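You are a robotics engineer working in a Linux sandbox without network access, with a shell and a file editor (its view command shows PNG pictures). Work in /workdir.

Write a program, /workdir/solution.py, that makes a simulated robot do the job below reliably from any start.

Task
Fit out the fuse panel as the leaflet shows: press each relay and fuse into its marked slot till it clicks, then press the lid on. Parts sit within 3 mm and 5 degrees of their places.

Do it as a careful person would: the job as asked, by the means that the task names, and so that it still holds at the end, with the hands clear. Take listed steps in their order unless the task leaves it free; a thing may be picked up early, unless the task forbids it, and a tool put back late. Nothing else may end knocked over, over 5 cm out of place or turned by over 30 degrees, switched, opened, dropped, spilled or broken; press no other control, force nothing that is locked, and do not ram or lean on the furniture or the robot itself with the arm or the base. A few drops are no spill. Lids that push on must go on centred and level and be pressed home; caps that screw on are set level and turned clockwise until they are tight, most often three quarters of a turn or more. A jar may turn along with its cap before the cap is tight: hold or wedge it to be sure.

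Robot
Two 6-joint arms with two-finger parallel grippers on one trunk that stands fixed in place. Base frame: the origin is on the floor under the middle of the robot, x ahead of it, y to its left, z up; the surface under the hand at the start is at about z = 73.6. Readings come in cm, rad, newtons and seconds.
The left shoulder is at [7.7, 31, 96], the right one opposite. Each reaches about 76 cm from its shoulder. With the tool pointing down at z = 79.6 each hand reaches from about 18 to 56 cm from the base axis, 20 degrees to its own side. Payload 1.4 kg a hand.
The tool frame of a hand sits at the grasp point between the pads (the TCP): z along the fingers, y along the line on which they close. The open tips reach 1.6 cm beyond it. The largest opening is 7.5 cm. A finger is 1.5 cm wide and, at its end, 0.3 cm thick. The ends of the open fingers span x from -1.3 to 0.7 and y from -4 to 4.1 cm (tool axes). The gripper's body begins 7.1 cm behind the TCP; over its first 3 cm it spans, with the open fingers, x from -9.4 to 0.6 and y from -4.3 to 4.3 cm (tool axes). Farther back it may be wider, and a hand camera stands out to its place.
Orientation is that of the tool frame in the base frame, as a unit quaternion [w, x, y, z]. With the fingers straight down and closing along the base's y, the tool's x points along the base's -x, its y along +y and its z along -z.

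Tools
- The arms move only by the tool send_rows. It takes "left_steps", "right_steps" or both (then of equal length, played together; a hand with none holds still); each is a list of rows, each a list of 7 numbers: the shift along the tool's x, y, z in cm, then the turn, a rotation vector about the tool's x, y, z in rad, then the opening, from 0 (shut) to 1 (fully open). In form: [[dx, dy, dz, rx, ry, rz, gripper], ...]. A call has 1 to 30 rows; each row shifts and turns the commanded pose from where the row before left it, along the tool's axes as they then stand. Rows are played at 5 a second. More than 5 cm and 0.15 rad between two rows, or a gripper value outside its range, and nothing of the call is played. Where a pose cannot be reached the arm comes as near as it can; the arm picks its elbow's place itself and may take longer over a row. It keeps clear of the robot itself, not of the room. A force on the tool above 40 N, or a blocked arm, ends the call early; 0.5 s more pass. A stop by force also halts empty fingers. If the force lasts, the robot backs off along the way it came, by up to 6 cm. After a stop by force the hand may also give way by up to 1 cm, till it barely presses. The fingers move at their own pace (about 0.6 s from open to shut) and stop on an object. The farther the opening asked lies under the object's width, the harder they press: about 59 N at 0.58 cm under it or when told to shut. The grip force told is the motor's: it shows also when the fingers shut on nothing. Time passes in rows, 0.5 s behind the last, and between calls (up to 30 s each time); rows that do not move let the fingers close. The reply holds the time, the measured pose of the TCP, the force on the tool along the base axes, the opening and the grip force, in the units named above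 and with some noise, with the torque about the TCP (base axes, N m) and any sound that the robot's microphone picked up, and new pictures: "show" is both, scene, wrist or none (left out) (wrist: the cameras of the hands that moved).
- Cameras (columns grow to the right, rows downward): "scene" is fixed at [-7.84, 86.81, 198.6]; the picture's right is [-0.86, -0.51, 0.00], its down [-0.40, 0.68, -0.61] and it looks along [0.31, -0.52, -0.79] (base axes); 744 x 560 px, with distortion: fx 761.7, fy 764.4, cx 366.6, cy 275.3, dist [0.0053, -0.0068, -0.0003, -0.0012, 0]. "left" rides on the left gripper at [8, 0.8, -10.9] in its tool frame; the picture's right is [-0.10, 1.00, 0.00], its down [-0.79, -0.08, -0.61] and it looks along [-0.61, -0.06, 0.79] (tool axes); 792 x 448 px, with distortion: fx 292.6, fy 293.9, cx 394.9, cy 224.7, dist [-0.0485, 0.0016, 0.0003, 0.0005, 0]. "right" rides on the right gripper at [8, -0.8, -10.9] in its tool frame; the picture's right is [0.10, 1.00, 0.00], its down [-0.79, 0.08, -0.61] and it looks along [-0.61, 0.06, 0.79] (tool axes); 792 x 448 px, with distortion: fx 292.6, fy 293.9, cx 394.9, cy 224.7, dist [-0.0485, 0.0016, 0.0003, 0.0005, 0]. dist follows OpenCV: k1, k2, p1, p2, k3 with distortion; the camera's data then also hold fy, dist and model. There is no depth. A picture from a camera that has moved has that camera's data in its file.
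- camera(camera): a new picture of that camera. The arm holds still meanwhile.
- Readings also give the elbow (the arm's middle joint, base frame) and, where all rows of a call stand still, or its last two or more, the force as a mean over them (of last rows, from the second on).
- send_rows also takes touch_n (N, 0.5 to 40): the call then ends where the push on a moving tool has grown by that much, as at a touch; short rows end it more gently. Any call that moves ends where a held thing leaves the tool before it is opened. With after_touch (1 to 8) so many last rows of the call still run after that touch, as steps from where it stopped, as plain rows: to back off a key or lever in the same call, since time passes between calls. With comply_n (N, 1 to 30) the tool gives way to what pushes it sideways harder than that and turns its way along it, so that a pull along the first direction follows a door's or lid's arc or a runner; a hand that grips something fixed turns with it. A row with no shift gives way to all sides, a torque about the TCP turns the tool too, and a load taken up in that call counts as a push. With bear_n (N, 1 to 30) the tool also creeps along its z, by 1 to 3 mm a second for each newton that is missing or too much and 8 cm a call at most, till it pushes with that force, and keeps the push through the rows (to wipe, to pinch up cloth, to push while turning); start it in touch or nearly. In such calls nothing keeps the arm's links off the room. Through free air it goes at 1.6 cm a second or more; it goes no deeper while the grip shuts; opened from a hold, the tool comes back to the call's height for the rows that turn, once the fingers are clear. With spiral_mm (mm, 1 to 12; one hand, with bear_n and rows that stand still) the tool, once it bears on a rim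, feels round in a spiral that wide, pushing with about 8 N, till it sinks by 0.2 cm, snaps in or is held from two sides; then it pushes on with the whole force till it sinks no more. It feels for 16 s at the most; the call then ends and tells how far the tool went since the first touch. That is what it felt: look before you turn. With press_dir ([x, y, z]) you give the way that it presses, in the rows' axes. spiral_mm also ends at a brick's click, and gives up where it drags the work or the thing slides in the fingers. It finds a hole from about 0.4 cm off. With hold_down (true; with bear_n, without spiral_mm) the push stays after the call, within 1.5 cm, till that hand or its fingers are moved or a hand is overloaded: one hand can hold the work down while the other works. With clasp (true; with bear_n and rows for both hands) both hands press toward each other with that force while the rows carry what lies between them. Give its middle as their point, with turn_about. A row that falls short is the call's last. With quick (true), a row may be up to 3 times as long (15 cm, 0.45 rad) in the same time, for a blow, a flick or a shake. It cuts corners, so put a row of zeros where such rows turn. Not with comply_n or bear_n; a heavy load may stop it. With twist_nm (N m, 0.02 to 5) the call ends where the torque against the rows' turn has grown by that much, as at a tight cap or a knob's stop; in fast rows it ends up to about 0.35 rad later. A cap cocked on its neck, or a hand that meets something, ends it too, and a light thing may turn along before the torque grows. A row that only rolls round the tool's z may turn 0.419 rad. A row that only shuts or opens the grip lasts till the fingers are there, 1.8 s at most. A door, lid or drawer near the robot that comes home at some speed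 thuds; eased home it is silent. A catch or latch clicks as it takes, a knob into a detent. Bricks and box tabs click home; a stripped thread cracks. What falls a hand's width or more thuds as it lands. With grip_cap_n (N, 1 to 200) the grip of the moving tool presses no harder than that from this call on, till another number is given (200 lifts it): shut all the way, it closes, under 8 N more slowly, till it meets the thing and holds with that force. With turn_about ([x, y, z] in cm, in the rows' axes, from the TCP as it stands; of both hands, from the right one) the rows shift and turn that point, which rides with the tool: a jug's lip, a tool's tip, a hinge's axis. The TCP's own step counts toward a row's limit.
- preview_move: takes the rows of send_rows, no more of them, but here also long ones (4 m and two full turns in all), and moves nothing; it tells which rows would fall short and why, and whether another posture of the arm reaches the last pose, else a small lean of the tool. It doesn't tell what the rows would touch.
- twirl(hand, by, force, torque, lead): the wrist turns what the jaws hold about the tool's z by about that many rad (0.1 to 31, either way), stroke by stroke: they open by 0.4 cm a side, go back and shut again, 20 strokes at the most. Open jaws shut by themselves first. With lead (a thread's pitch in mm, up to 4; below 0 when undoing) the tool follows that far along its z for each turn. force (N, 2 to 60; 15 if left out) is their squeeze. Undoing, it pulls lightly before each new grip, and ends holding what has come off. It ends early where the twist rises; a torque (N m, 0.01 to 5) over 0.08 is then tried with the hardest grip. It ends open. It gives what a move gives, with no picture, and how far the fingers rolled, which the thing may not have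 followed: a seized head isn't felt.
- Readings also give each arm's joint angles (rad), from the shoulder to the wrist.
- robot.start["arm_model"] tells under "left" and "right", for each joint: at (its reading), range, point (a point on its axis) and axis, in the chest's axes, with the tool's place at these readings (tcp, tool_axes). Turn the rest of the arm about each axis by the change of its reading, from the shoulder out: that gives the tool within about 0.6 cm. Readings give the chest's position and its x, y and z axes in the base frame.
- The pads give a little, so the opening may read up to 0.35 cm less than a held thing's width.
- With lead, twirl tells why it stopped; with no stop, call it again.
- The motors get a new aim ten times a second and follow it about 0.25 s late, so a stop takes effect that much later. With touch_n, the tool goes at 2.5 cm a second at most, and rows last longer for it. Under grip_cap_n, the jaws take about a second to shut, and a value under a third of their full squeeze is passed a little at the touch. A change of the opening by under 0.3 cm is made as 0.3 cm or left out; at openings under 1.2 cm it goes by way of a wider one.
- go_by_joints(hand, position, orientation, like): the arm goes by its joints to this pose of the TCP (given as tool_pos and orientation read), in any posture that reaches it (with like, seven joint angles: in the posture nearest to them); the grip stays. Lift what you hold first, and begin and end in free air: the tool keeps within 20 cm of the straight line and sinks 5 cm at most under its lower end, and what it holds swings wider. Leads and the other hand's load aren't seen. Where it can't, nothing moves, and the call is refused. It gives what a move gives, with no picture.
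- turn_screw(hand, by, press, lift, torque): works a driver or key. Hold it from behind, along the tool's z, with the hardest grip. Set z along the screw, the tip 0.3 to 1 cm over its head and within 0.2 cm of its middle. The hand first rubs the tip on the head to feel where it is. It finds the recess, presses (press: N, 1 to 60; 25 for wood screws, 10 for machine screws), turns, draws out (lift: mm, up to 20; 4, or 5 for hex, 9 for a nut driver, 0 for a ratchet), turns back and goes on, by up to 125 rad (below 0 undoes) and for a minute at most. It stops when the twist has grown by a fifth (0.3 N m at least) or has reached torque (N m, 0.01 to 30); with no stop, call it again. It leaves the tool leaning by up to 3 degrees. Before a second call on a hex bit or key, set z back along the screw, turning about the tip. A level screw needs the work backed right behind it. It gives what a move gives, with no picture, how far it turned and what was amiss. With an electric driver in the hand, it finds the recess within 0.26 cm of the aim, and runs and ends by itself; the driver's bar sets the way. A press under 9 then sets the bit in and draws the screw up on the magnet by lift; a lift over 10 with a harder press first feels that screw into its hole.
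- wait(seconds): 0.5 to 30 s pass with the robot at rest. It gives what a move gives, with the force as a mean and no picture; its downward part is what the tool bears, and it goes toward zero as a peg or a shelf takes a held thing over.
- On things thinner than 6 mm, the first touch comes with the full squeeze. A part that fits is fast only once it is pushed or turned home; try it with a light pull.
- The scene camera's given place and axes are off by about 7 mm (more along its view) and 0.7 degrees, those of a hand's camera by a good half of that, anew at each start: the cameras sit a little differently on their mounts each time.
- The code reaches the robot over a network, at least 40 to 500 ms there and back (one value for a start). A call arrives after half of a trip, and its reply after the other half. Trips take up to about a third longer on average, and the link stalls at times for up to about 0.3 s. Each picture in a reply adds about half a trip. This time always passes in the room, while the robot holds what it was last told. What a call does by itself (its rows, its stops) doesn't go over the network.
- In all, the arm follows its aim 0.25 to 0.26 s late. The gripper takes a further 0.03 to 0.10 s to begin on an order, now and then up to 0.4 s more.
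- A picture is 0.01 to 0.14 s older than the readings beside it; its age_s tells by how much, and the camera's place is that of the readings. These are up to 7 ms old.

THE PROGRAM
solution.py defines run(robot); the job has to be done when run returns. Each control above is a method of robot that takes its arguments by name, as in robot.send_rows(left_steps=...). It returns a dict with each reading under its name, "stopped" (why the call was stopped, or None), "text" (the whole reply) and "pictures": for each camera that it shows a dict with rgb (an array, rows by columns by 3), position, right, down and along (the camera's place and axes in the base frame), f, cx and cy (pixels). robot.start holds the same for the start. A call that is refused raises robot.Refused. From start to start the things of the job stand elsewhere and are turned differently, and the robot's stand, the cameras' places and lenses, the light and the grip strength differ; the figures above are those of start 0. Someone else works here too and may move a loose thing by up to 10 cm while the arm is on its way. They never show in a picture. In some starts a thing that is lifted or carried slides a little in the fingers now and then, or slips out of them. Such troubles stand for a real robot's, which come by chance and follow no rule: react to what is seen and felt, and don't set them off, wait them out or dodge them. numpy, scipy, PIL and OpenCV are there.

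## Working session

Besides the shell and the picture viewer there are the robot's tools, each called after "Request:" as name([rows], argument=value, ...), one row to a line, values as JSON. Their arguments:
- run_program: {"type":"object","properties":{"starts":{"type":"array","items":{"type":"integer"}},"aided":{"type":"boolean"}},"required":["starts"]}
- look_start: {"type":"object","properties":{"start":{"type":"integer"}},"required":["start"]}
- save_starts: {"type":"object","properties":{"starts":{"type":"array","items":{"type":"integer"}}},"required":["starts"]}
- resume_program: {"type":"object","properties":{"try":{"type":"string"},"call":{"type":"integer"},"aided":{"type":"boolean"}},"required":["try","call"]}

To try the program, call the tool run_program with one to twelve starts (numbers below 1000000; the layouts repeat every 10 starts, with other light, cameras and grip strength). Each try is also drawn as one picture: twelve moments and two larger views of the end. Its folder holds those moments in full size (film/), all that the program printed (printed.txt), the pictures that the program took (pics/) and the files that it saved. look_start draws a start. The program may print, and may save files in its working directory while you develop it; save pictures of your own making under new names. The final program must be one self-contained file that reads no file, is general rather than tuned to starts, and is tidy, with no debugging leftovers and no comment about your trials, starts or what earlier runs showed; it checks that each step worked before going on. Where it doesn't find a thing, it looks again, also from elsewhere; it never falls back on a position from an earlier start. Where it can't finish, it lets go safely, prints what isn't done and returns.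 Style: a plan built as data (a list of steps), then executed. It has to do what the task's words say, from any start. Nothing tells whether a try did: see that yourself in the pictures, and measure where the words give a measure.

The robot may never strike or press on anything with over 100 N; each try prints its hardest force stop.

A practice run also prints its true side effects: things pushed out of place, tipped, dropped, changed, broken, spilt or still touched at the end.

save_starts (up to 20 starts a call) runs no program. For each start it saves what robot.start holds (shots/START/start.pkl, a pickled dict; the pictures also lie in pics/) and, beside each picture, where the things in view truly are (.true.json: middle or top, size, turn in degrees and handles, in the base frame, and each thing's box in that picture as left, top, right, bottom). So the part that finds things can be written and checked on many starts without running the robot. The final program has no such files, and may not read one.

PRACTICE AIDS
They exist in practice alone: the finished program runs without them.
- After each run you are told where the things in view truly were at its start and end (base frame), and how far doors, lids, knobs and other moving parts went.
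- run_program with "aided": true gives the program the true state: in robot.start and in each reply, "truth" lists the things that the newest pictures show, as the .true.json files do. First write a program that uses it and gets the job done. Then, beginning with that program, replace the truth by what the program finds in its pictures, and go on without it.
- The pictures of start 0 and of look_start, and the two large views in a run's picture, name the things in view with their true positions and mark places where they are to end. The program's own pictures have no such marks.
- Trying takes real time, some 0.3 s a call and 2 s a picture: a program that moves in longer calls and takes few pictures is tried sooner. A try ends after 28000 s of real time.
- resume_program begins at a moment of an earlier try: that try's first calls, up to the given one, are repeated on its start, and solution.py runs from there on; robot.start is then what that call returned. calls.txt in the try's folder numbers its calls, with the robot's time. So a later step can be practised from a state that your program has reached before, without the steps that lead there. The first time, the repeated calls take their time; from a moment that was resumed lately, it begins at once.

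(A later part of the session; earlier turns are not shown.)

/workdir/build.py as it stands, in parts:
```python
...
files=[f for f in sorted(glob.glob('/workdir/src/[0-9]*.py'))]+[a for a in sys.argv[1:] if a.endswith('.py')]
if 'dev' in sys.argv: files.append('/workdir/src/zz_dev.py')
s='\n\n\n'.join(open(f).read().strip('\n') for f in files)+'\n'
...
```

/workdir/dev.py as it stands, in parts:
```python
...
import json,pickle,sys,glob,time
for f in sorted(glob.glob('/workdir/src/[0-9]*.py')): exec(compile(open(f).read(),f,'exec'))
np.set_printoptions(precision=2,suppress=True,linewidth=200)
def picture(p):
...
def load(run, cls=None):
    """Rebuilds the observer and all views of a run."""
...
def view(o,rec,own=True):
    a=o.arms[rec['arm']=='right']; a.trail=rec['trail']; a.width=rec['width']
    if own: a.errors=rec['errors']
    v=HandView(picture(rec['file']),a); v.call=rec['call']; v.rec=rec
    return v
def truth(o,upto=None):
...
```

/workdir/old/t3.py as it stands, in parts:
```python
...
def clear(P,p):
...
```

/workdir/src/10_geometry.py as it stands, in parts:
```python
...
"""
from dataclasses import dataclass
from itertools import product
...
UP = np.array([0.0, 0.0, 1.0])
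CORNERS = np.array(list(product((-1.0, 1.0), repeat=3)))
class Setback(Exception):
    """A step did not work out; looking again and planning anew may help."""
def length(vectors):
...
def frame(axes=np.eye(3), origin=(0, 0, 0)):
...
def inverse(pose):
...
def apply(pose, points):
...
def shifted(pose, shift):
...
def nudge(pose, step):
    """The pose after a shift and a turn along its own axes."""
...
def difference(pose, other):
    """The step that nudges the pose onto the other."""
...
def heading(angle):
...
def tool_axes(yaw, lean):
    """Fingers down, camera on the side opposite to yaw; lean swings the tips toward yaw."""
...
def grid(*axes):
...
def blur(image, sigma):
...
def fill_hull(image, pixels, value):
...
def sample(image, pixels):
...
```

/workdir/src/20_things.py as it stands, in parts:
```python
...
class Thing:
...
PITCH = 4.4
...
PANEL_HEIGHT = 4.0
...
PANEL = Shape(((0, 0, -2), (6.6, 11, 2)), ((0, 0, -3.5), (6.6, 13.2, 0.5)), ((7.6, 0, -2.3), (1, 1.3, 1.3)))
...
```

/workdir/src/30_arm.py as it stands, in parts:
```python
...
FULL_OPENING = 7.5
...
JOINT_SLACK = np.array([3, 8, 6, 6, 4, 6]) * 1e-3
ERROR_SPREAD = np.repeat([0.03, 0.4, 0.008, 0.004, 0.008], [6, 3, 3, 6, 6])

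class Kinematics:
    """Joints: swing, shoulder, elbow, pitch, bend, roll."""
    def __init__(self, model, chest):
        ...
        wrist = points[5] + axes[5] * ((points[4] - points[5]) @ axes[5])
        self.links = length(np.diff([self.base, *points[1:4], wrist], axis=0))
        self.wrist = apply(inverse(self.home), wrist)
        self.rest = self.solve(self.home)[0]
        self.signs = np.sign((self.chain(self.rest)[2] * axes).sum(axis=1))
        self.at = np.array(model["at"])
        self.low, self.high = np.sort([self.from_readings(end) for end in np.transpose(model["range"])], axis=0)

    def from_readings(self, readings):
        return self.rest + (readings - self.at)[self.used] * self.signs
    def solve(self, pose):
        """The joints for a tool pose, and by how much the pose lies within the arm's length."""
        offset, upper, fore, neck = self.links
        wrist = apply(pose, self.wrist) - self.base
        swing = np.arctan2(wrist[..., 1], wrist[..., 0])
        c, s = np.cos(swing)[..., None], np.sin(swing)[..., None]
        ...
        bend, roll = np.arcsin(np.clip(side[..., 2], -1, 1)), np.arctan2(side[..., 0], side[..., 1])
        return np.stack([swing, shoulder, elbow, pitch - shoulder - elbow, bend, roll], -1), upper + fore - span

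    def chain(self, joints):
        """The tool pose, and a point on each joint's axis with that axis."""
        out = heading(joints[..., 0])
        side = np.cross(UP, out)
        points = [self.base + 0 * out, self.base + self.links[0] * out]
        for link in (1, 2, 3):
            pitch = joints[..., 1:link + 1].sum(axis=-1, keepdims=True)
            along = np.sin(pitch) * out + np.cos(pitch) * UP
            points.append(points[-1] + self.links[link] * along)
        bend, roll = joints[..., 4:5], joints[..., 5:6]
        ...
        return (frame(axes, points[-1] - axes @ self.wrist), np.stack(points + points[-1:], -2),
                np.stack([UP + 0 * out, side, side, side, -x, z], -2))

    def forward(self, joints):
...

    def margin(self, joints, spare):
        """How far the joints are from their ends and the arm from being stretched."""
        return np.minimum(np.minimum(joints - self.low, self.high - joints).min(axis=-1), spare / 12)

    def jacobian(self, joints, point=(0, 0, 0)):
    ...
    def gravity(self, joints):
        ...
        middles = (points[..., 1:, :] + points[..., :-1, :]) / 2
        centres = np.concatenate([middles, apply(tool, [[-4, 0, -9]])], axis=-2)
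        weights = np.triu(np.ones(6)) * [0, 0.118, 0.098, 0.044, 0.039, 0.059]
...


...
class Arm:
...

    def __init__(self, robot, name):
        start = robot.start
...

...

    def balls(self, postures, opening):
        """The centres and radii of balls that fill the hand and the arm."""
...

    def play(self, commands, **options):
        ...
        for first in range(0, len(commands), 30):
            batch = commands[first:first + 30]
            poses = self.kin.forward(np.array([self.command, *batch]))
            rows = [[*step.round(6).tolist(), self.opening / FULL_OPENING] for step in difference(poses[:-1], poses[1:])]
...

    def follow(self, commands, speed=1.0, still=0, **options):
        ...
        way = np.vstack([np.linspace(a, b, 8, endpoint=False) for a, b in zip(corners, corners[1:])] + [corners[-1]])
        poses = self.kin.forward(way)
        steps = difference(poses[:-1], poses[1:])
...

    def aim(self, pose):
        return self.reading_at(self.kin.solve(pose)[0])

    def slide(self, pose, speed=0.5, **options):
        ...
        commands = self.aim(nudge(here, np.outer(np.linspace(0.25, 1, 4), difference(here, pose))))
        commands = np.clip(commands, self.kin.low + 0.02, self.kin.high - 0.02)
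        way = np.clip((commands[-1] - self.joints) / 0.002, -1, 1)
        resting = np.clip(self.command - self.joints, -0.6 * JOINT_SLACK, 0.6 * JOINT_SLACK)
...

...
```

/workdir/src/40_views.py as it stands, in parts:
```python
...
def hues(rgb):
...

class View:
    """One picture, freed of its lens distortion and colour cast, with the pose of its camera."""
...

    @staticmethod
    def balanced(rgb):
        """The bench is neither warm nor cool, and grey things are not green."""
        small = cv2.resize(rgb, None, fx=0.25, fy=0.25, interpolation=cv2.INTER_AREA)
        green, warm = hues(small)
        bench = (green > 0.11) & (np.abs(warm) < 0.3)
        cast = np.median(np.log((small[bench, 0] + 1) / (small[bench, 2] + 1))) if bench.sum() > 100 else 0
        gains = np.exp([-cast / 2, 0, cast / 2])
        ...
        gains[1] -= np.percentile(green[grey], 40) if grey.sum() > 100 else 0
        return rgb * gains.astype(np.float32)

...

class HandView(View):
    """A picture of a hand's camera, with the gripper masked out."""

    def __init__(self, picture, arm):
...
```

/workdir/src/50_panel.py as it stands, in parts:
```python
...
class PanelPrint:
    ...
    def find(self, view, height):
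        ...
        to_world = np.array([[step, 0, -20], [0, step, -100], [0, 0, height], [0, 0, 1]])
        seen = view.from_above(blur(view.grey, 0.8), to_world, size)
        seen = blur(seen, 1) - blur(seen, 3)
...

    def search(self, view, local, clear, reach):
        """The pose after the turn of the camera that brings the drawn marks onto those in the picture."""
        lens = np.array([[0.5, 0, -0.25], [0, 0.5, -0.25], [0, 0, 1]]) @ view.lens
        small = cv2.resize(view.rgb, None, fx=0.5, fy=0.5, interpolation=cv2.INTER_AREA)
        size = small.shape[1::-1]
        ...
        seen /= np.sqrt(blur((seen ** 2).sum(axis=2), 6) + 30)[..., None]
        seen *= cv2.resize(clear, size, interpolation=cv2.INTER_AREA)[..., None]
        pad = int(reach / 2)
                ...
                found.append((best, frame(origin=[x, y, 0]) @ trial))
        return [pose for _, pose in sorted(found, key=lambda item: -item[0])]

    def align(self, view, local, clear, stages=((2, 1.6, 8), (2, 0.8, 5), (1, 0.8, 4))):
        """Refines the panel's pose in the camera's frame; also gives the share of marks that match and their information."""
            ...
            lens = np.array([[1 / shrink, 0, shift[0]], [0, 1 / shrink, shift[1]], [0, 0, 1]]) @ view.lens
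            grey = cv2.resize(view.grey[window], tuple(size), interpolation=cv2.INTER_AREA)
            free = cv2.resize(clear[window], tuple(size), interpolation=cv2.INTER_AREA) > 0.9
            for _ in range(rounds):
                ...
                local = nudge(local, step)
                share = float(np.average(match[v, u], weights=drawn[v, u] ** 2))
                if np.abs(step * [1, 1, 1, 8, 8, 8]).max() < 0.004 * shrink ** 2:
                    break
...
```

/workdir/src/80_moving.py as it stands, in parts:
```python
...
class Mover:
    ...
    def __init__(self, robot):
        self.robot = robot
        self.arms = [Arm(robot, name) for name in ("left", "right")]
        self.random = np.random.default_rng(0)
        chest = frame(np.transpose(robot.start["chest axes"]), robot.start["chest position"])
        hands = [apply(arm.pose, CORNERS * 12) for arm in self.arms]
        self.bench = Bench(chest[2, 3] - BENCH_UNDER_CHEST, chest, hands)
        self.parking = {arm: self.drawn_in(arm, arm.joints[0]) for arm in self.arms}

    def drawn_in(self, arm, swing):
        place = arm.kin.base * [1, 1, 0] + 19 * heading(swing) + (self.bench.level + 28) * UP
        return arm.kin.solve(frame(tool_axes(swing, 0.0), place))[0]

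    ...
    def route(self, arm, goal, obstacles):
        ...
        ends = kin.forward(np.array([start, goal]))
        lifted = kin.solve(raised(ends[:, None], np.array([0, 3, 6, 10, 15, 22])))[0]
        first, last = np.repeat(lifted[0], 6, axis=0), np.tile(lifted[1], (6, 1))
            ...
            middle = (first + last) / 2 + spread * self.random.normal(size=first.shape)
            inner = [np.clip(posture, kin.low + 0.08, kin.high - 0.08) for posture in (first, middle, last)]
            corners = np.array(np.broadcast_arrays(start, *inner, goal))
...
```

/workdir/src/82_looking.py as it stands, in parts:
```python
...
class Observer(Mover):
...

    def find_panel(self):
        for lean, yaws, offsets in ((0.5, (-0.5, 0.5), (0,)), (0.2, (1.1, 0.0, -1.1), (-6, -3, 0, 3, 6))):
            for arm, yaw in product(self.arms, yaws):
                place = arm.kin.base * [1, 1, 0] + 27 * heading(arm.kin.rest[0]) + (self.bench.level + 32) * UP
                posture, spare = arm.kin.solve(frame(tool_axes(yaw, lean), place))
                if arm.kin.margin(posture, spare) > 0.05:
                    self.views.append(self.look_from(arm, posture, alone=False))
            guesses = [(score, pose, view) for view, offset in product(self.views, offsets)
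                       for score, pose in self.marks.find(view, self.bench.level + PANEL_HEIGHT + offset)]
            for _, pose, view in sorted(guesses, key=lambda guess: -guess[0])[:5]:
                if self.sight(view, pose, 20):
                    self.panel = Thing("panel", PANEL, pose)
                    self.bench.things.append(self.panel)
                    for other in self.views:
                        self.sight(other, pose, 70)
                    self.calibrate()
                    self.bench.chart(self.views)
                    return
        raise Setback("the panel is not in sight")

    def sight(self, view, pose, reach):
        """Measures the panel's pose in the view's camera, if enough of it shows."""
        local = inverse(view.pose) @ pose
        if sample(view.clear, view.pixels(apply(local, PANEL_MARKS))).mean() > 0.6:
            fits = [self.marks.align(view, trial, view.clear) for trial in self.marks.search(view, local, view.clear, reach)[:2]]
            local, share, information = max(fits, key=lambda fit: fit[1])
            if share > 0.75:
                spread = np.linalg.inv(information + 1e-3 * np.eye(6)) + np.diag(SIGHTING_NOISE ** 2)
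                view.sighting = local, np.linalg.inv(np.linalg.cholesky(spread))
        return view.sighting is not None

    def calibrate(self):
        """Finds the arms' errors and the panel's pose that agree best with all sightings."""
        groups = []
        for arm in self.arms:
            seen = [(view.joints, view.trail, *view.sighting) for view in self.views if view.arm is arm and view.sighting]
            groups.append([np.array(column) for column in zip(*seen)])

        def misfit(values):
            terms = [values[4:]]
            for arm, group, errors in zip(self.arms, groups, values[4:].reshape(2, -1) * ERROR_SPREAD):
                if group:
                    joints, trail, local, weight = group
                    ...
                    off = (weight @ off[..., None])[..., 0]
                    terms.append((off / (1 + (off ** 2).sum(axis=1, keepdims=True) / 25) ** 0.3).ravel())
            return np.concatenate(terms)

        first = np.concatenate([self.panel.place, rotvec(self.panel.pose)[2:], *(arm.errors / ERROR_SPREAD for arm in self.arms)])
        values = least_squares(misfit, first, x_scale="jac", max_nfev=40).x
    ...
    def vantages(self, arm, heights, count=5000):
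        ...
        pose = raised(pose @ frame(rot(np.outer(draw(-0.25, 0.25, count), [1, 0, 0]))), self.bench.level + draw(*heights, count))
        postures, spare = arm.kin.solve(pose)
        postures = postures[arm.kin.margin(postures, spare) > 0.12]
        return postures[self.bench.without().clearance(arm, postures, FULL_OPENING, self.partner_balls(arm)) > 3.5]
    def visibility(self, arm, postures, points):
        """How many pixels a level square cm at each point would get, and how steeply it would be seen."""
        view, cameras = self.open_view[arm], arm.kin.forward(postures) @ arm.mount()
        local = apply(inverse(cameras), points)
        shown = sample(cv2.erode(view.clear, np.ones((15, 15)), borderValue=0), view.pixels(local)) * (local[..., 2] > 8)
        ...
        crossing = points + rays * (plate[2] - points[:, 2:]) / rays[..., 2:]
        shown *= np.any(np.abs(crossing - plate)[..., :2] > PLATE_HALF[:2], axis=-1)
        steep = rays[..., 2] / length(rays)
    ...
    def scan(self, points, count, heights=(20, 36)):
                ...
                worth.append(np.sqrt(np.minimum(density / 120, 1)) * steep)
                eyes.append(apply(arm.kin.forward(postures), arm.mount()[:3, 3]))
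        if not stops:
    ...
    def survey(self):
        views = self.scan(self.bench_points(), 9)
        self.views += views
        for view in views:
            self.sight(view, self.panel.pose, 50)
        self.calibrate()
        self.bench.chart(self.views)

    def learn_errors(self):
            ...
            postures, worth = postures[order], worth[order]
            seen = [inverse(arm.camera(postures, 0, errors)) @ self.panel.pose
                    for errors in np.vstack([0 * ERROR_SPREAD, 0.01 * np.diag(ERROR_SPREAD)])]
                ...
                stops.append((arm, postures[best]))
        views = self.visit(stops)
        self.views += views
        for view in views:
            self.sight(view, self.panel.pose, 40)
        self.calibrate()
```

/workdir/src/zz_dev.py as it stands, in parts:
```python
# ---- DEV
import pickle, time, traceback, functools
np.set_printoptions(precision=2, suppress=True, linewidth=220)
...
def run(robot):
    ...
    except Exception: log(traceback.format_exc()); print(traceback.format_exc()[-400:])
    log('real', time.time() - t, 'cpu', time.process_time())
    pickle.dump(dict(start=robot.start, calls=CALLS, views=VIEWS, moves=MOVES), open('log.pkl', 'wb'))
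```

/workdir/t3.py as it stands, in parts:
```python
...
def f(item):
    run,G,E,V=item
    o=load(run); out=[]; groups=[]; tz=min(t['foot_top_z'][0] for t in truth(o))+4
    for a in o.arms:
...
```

```bash
cd /workdir
python3 - <<'E'
def edit(p,*pairs):
    p='/workdir/src/'+p; s=open(p).read()
    for a,b in pairs:
        assert s.count(a)==1,(p,a,s.count(a)); s=s.replace(a,b)
    open(p,'w').write(s)
open('/workdir/ed.py','w').write('''def edit(p,*pairs):
    p='/workdir/src/'+p; s=open(p).read()
    for a,b in pairs:
        assert s.count(a)==1,(p,a,s.count(a)); s=s.replace(a,b)
    open(p,'w').write(s)
def between(p,a,b,new):
    p='/workdir/src/'+p; s=open(p).read()
    assert s.count(a)==1,(p,a,s.count(a)); i=s.index(a); j=s.index(b,i+1) if b else len(s)
    open(p,'w').write(s[:i]+new+s[j:])
''')
import sys; sys.path.insert(0,'/workdir')
from ed import *
edit('10_geometry.py',("from dataclasses","from copy import copy\nfrom dataclasses"))
edit('30_arm.py',
("ERROR_SPREAD = np.repeat([0.03, 0.4, 0.008, 0.004, 0.008], [6, 3, 3, 6, 6])","""# An arm's errors, in sixes: joint offsets, camera mount, joint flex, joint play, shoulder mount.
USUAL_ERRORS = np.array([*[0] * 12, 0, 0.7, 0.7, 4, 3, 3, 2.2, 0, 0, 2.2, 2.2, 1, 0, 0, 0, 0, -17, 0]) * 1e-3
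ERROR_SPREAD = np.repeat([0.035, 0.4, 0.006, 0.001, 0.002, 0.001, 0.1, 0.004, 0.008, 0.001], [6, 3, 3, 3, 3, 6, 3, 1, 1, 1])"""),
("        self.links =","        self.root = frame(origin=self.base)\n        self.links ="),
("np.transpose(model[\"range\"])], axis=0)\n","np.transpose(model[\"range\"])], axis=0)\n        self.low[2] = 0.15\n"),
("        wrist = apply(pose, self.wrist) - self.base\n","        pose = inverse(self.root) @ pose\n        wrist = apply(pose, self.wrist)\n"),
('''        """The joints for a tool pose, and by how much the pose lies within the arm's length."""\n''',''),
("bend, roll], -1), upper + fore - span","bend, roll], -1)"),
("""        out = heading(joints[..., 0])
        side = np.cross(UP, out)
        points = [self.base + 0 * out, self.base + self.links[0] * out]
""","""        up, base = self.root[:3, 2], self.root[:3, 3]
        out, side = (heading(joints[..., 0] + turn) @ self.root[:3, :3].T for turn in (0, np.pi / 2))
        points = [base + 0 * out, base + self.links[0] * out]
"""),
("np.cos(pitch) * UP\n            points","np.cos(pitch) * up\n            points"),
("[UP + 0 * out,","[up + 0 * out,"),
('''    def margin(self, joints, spare):
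        """How far the joints are from their ends and the arm from being stretched."""
        return np.minimum(np.minimum(joints - self.low, self.high - joints).min(axis=-1), spare / 12)''','''    def margin(self, joints):
        return np.minimum(joints - self.low, self.high - joints).min(axis=-1)

    def within(self, joints, margin):
        return np.clip(joints, self.low + margin, self.high - margin)'''),
("self.solve(self.home)[0]","self.solve(self.home)"),
("apply(tool, [[-4, 0, -9]])","apply(tool, [[-4.6, 0, -9]])"))
between('30_arm.py','    def __init__(self, robot, name):','    def balls(','''    def __init__(self, robot, name, chest):
        start = robot.start
        self.robot, self.name = robot, name
        self.nominal = Kinematics(start["arm_model"][name], chest)
        self.nominal_mount = inverse(self.nominal.home) @ camera_pose(start["pictures"][name])
        self.adopt(USUAL_ERRORS)
        self.joints = self.command = self.nominal.rest
        self.trail = np.zeros(6)
        self.take(start)
        self.opening = min(self.width, FULL_OPENING)
        self.load, self.hold = None, None

    def adopt(self, errors):
        self.errors = errors
        self.mount = nudge(self.nominal_mount, errors[6:12])
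        self.kin = copy(self.nominal)
        self.kin.root = nudge(self.nominal.root, errors[24:])
        self.kin.low, self.kin.high = self.nominal.low + errors[:6], self.nominal.high + errors[:6]

    def take(self, reply):
        joints = self.nominal.from_readings(reply[f"{self.name}_joint angles"])
        miss = reply[f"{self.name}_tool_pos"] - self.nominal.forward(joints)[:3, 3]
        joints = joints + np.linalg.pinv(self.nominal.jacobian(joints)) @ miss
        self.trail = np.clip(self.trail + (joints - self.joints) / 0.0022, -1, 1)
        self.joints, self.reply = joints, reply
        self.width = reply[f"{self.name}_width"]

    def misreading(self, joints, trail, errors):
        """What offsets, flex and play add to the joints' readings."""
        weight = self.nominal.gravity(joints + errors[:6])
        pulled = np.tanh(weight / 0.1)
        return errors[:6] + errors[12:18] * weight + errors[18:24] * (pulled - (1 - np.abs(pulled)) * trail)

    def camera(self, joints, trail, errors):
        footing = nudge(self.nominal.root, errors[24:]) @ inverse(self.nominal.root)
        tool = footing @ self.nominal.forward(joints + self.misreading(joints, trail, errors))
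        return tool @ nudge(self.nominal_mount, errors[6:12])

    @property
    def posture(self):
        return self.joints + self.misreading(self.joints, self.trail, self.errors)

    @property
    def pose(self):
        return self.kin.forward(self.posture)

    def reading_at(self, posture):
        return posture - self.misreading(posture - self.errors[:6], self.trail, self.errors)

''')
edit('30_arm.py',
("""            batch = commands[first:first + 30]
            poses = self.kin.forward""","""            batch = self.nominal.within(commands[first:first + 30], 0.01)
            poses = self.nominal.forward"""),
("poses = self.kin.forward(way)","poses = self.nominal.forward(way)"),
("self.reading_at(self.kin.solve(pose)[0])","self.reading_at(self.kin.solve(pose))"),
("        commands = np.clip(commands, self.kin.low + 0.02, self.kin.high - 0.02)\n",""))
between('40_views.py','class View:','    @staticmethod','''def benchness(rgb):
    green, warm = hues(blur(rgb, 0.8))
    return np.clip(np.minimum(np.minimum(green - 0.06, 0.44 - green), 0.26 - np.abs(warm)) / 0.05, 0, 1)


class View:
    """A hand camera's picture, freed of lens distortion and colour cast, with the gripper masked out."""

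    def __init__(self, picture, arm):
        raw = np.ascontiguousarray(picture["rgb"], np.uint8)
        self.size = raw.shape[1::-1]
        self.lens = np.array([[picture["f"], 0, picture["cx"]],
                              [0, picture.get("fy", picture["f"]), picture["cy"]], [0, 0, 1]], float)
        distortion = np.array(picture.get("dist", np.zeros(5)), float)
        maps = cv2.initUndistortRectifyMap(self.lens, distortion, None, self.lens, self.size, cv2.CV_32FC1)
        self.rgb = self.balanced(cv2.remap(raw, *maps, cv2.INTER_CUBIC, borderMode=cv2.BORDER_REPLICATE))
        self.arm, self.trail, self.width = arm, arm.trail, arm.width
        self.joints = arm.nominal.solve(camera_pose(picture) @ inverse(arm.nominal_mount))
        self.sighting = None
        self.correct()

    def correct(self):
        """Takes over what is known by now of the arm's errors."""
        self.pose = self.arm.camera(self.joints, self.trail, self.arm.errors)
        self.tool = self.pose @ inverse(self.arm.mount)
        rail = max(4.6, self.width / 2 + 2.6)
        body = np.vstack([grid([-9.4, 0.6], [-5, 5], [-10, -7]), grid([0.6], [-rail, rail], [-6.4, -7])])
        self.clear = np.ones(self.size[::-1], np.uint8)
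        for piece in finger_outline(self.width, -1), finger_outline(self.width, 1), body:
            fill_hull(self.clear, self.project(apply(self.tool, (piece[:, None] + 0.12 * CORNERS).reshape(-1, 3))), 0)

''')
between('40_views.py','\n\nclass HandView',None,'')
edit('40_views.py',("return rgb * gains.astype(np.float32)","return cv2.transform(rgb, np.diag(gains))"),("interpolation=cv2.INTER_AREA)\n        green","interpolation=cv2.INTER_AREA).astype(float)\n        green"))
edit('30_arm.py',("HandView(","View("))
edit('zz_dev.py',("HandView","View"),("# ---- DEV","# ---- DEV\ncv2.setNumThreads(1)"),("time.process_time())","time.process_time(), 'MB', __import__('resource').getrusage(0).ru_maxrss >> 10)"))
edit('50_panel.py',("blur(view.grey, 0.8)","blur(view.rgb.mean(axis=2), 0.8)"),("small = cv2.resize(view.rgb, None, fx=0.5, fy=0.5, interpolation=cv2.INTER_AREA)","small = cv2.resize(view.rgb, None, fx=0.5, fy=0.5, interpolation=cv2.INTER_AREA)"),
("cv2.resize(view.grey[window],","cv2.resize(view.rgb[window].mean(axis=2, dtype=np.float32),"),
("cv2.resize(clear[window], tuple","cv2.resize(clear[window].astype(np.float32), tuple"),
("""                share = float(np.average(match[v, u], weights=drawn[v, u] ** 2))
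""","""                share = self.least_match(points, match[v, u], drawn[v, u] ** 2)
"""),
("    def align(",'''    @staticmethod
    def least_match(points, match, weight):
        """How well the worst row or column of slots matches."""
        groups = [np.round(points[:, axis] / PITCH) == i for axis in (0, 1) for i in range(-1 - axis, 2 + axis)]
        return min(np.average(match[group], weights=weight[group]) for group in groups if weight[group].sum() > 0.03 * weight.sum())

    def align('''))
edit('80_moving.py',("""        self.arms = [Arm(robot, name) for name in ("left", "right")]
        self.random = np.random.default_rng(0)
        chest = frame(np.transpose(robot.start["chest axes"]), robot.start["chest position"])
""","""        chest = frame(np.transpose(robot.start["chest axes"]), robot.start["chest position"])
        self.arms = [Arm(robot, name, chest) for name in ("left", "right")]
        self.random = np.random.default_rng(0)
"""),("place))[0]","place))"),("15, 22])))[0]","15, 22])))"),("np.clip(posture, kin.low + 0.08, kin.high - 0.08)","kin.within(posture, 0.12)"))
between('82_looking.py','    def find_panel','    def calibrate','''    def find_panel(self):
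        for lean, yaws, offsets in ((0.7, (-0.7, 0.0, 0.7), (0,)), (0.4, (1.1, 0.35, -0.35, -1.1), (-6, -3, 0, 3, 6))):
            for arm, yaw in product(self.arms, yaws):
                pose = frame(tool_axes(yaw, lean))
                wrist = arm.kin.base + 24 * heading(arm.kin.rest[0]) + 24 * UP
                posture = arm.kin.solve(shifted(pose, wrist - apply(pose, arm.kin.wrist)))
                if arm.kin.margin(posture) > 0.05 and abs(yaw - posture[0]) < 1.3:
                    self.views.append(self.look_from(arm, posture, alone=False))
            guesses = [(score, pose, view) for view, offset in product(self.views, offsets)
                       for score, pose in self.marks.find(view, self.bench.level + PANEL_HEIGHT + offset)]
            for _, pose, view in sorted(guesses, key=lambda guess: -guess[0])[:6]:
                if self.sight(view, pose, 12):
                    self.panel = Thing("panel", PANEL, pose)
                    self.bench.things.append(self.panel)
                    return self.take_in([], 70)
        raise Setback("the panel is not in sight")

    def sight(self, view, pose, reach):
        """Measures the panel's pose in the view's camera, if enough of it shows within reach pixels of the guess."""
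        local, view.sighting = inverse(view.pose) @ pose, None
        if sample(view.clear, view.pixels(apply(local, PANEL_MARKS))).mean() > 0.6:
            local = self.marks.search(view, local, reach) if reach else local
            local, share, information = self.marks.align(view, local, view.clear)
            if share > 0.7 and (not reach or sample(view.clear, view.pixels(apply(local, PANEL_MARKS))).mean() > 0.84):
                spread = np.linalg.inv(information + 1e-3 * np.eye(6)) + np.diag(SIGHTING_NOISE ** 2)
                view.sighting = local, np.linalg.inv(np.linalg.cholesky(spread))
        return view.sighting is not None

    def take_in(self, views, reach):
        """Adds views to the calibration and the chart. Sightings that disagree with the rest are made again."""
        self.views += views
        for view in self.views:
            if not view.sighting:
                self.sight(view, self.panel.pose, reach)
        self.calibrate()
        for view in self.views:
            if not view.sighting or length((view.pose @ view.sighting[0])[:3, 3] - self.panel.place) > 0.5:
                self.sight(view, self.panel.pose, 0)
        self.calibrate()
        self.bench.chart(self.views)

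''')
edit('82_looking.py',("values[4:].reshape(2, -1) * ERROR_SPREAD):\n                if","USUAL_ERRORS + values[4:].reshape(2, -1) * ERROR_SPREAD):\n                if"),
("*(arm.errors / ERROR_SPREAD for arm in self.arms)])","\n                                *((arm.errors - USUAL_ERRORS) / ERROR_SPREAD for arm in self.arms)])"),
("values[4:].reshape(2, -1) * ERROR_SPREAD):\n            arm.errors = errors","USUAL_ERRORS + values[4:].reshape(2, -1) * ERROR_SPREAD):\n            arm.adopt(errors)"),
("/ 25) ** 0.3","/ 25) ** 0.4"),
("postures, spare = arm.kin.solve(pose)","postures = arm.kin.solve(pose)"),("margin(postures, spare) > 0.12","margin(postures) > 0.16"),
("@ arm.mount()\n","@ arm.mount\n"),("arm.mount()[:3, 3]","arm.mount[:3, 3]"),
("""        views = self.scan(self.bench_points(), 9)
        self.views += views
        for view in views:
            self.sight(view, self.panel.pose, 50)
        self.calibrate()
        self.bench.chart(self.views)
""","""        self.take_in(self.scan(self.bench_points(), 9), 40)
"""),
("""        views = self.visit(stops)
        self.views += views
        for view in views:
            self.sight(view, self.panel.pose, 40)
        self.calibrate()
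""","""        self.take_in(self.visit(stops), 40)
"""),("arm.camera(postures, 0, errors)","arm.camera(postures, 0, arm.errors + errors)"),("shown *= np.any","shown = shown * np.any"))
edit('50_panel.py',("def search(self, view, local, clear, reach)","def search(self, view, local, reach)"),("seen *= cv2.resize(clear, size","seen *= cv2.resize(view.clear, size"),
("return [pose for _, pose in sorted(found, key=lambda item: -item[0])]","return max(found, key=lambda item: item[0])[1]"))
E
sed -i "s/if own: a.errors=rec\['errors'\]/if own and len(rec['errors'])==len(USUAL_ERRORS): a.adopt(rec['errors'])/; s/HandView/View/" dev.py
cat > t2.py <<'E'
from dev import *
from multiprocessing import Pool
cv2.setNumThreads(1)
def f(run):
    t=time.time();o=load(run); V=[view(o,r) for r in o.d['views']]
    g=sorted([(s,p,v) for v in V[:14] for s,p in o.marks.find(v,78)],key=lambda x:-x[0])
    for s,p,v in g:
        if o.sight(v,p,12): break
    o.panel=Thing('panel',PANEL,p); o.bench.things.append(o.panel); o.views=V[:14]
    o.take_in([],70)
    for v in V[14:]: v.correct()
    o.take_in(V[14:],40)
    off=np.array([difference(o.panel.pose,v.pose@v.sighting[0]) for v in V if v.sighting])*[1,1,1,57,57,57]
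    print(run,[round(x[0]) for x in g[:6]],round(s),len(off),o.panel.place,np.sqrt((off**2).mean(0)),o.bench.level-min(t['foot_top_z'][0] for t in truth(o)),time.time()-t,flush=True)
    return run,(o.panel.pose,[a.errors for a in o.arms])
with Pool(2) as p: pickle.dump(dict(p.map(f,[d.split('/')[1] for d in sorted(glob.glob('runs/01[01]_*/log.pkl'))])),open('v/calib.pkl','wb'))
E
python3 t2.py
```

```text
multiprocessing.pool.RemoteTraceback: 
"""
Traceback (most recent call last):
  File "/workdir/t2.py", line 10, in f
    o.take_in([],70)
    ~~~~~~~~~^^^^^^^
  File "/workdir/src/82_looking.py", line 62, in take_in
    self.bench.chart(self.views)
    ~~~~~~~~~~~~~~~~^^^^^^^^^^^^
  File "/workdir/src/60_bench.py", line 57, in chart
    votes = sum(self.from_above(view, cv2.erode(view.bench, np.ones((2, 2)))) * self.sharpness(view) for view in views)
  File "/workdir/src/60_bench.py", line 57, in <genexpr>
    votes = sum(self.from_above(view, cv2.erode(view.bench, np.ones((2, 2)))) * self.sharpness(view) for view in views)
                                                ^^^^^^^^^^
AttributeError: 'View' object has no attribute 'bench'
"""

The above exception was the direct cause of the following exception:

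Traceback (most recent call last):
  File "/workdir/t2.py", line 16, in <module>
    with Pool(2) as p: pickle.dump(dict(p.map(f,[d.split('/')[1] for d in sorted(glob.glob('runs/01[01]_*/log.pkl'))])),open('v/calib.pkl','wb'))
                                        ~~~~~^^^^^^^^^^^^^^^^^^^^^^^^^^^^^^^^^^^^^^^^^^^^^^^^^^^^^^^^^^^^^^^^^^^^^^^^^
AttributeError: 'View' object has no attribute 'bench'
```

```bash
cd /workdir && wc -l src/*.py *.py
```

```text
   110 src/10_geometry.py
    49 src/20_things.py
   218 src/30_arm.py
    72 src/40_views.py
   153 src/50_panel.py
   115 src/60_bench.py
    76 src/80_moving.py
   173 src/82_looking.py
    50 src/zz_dev.py
     5 build.py
    40 dev.py
     9 ed.py
     3 ex8.py
    17 mont.py
  1025 solution.py
    11 t1.py
    16 t2.py
    24 t3.py
  2166 total
```

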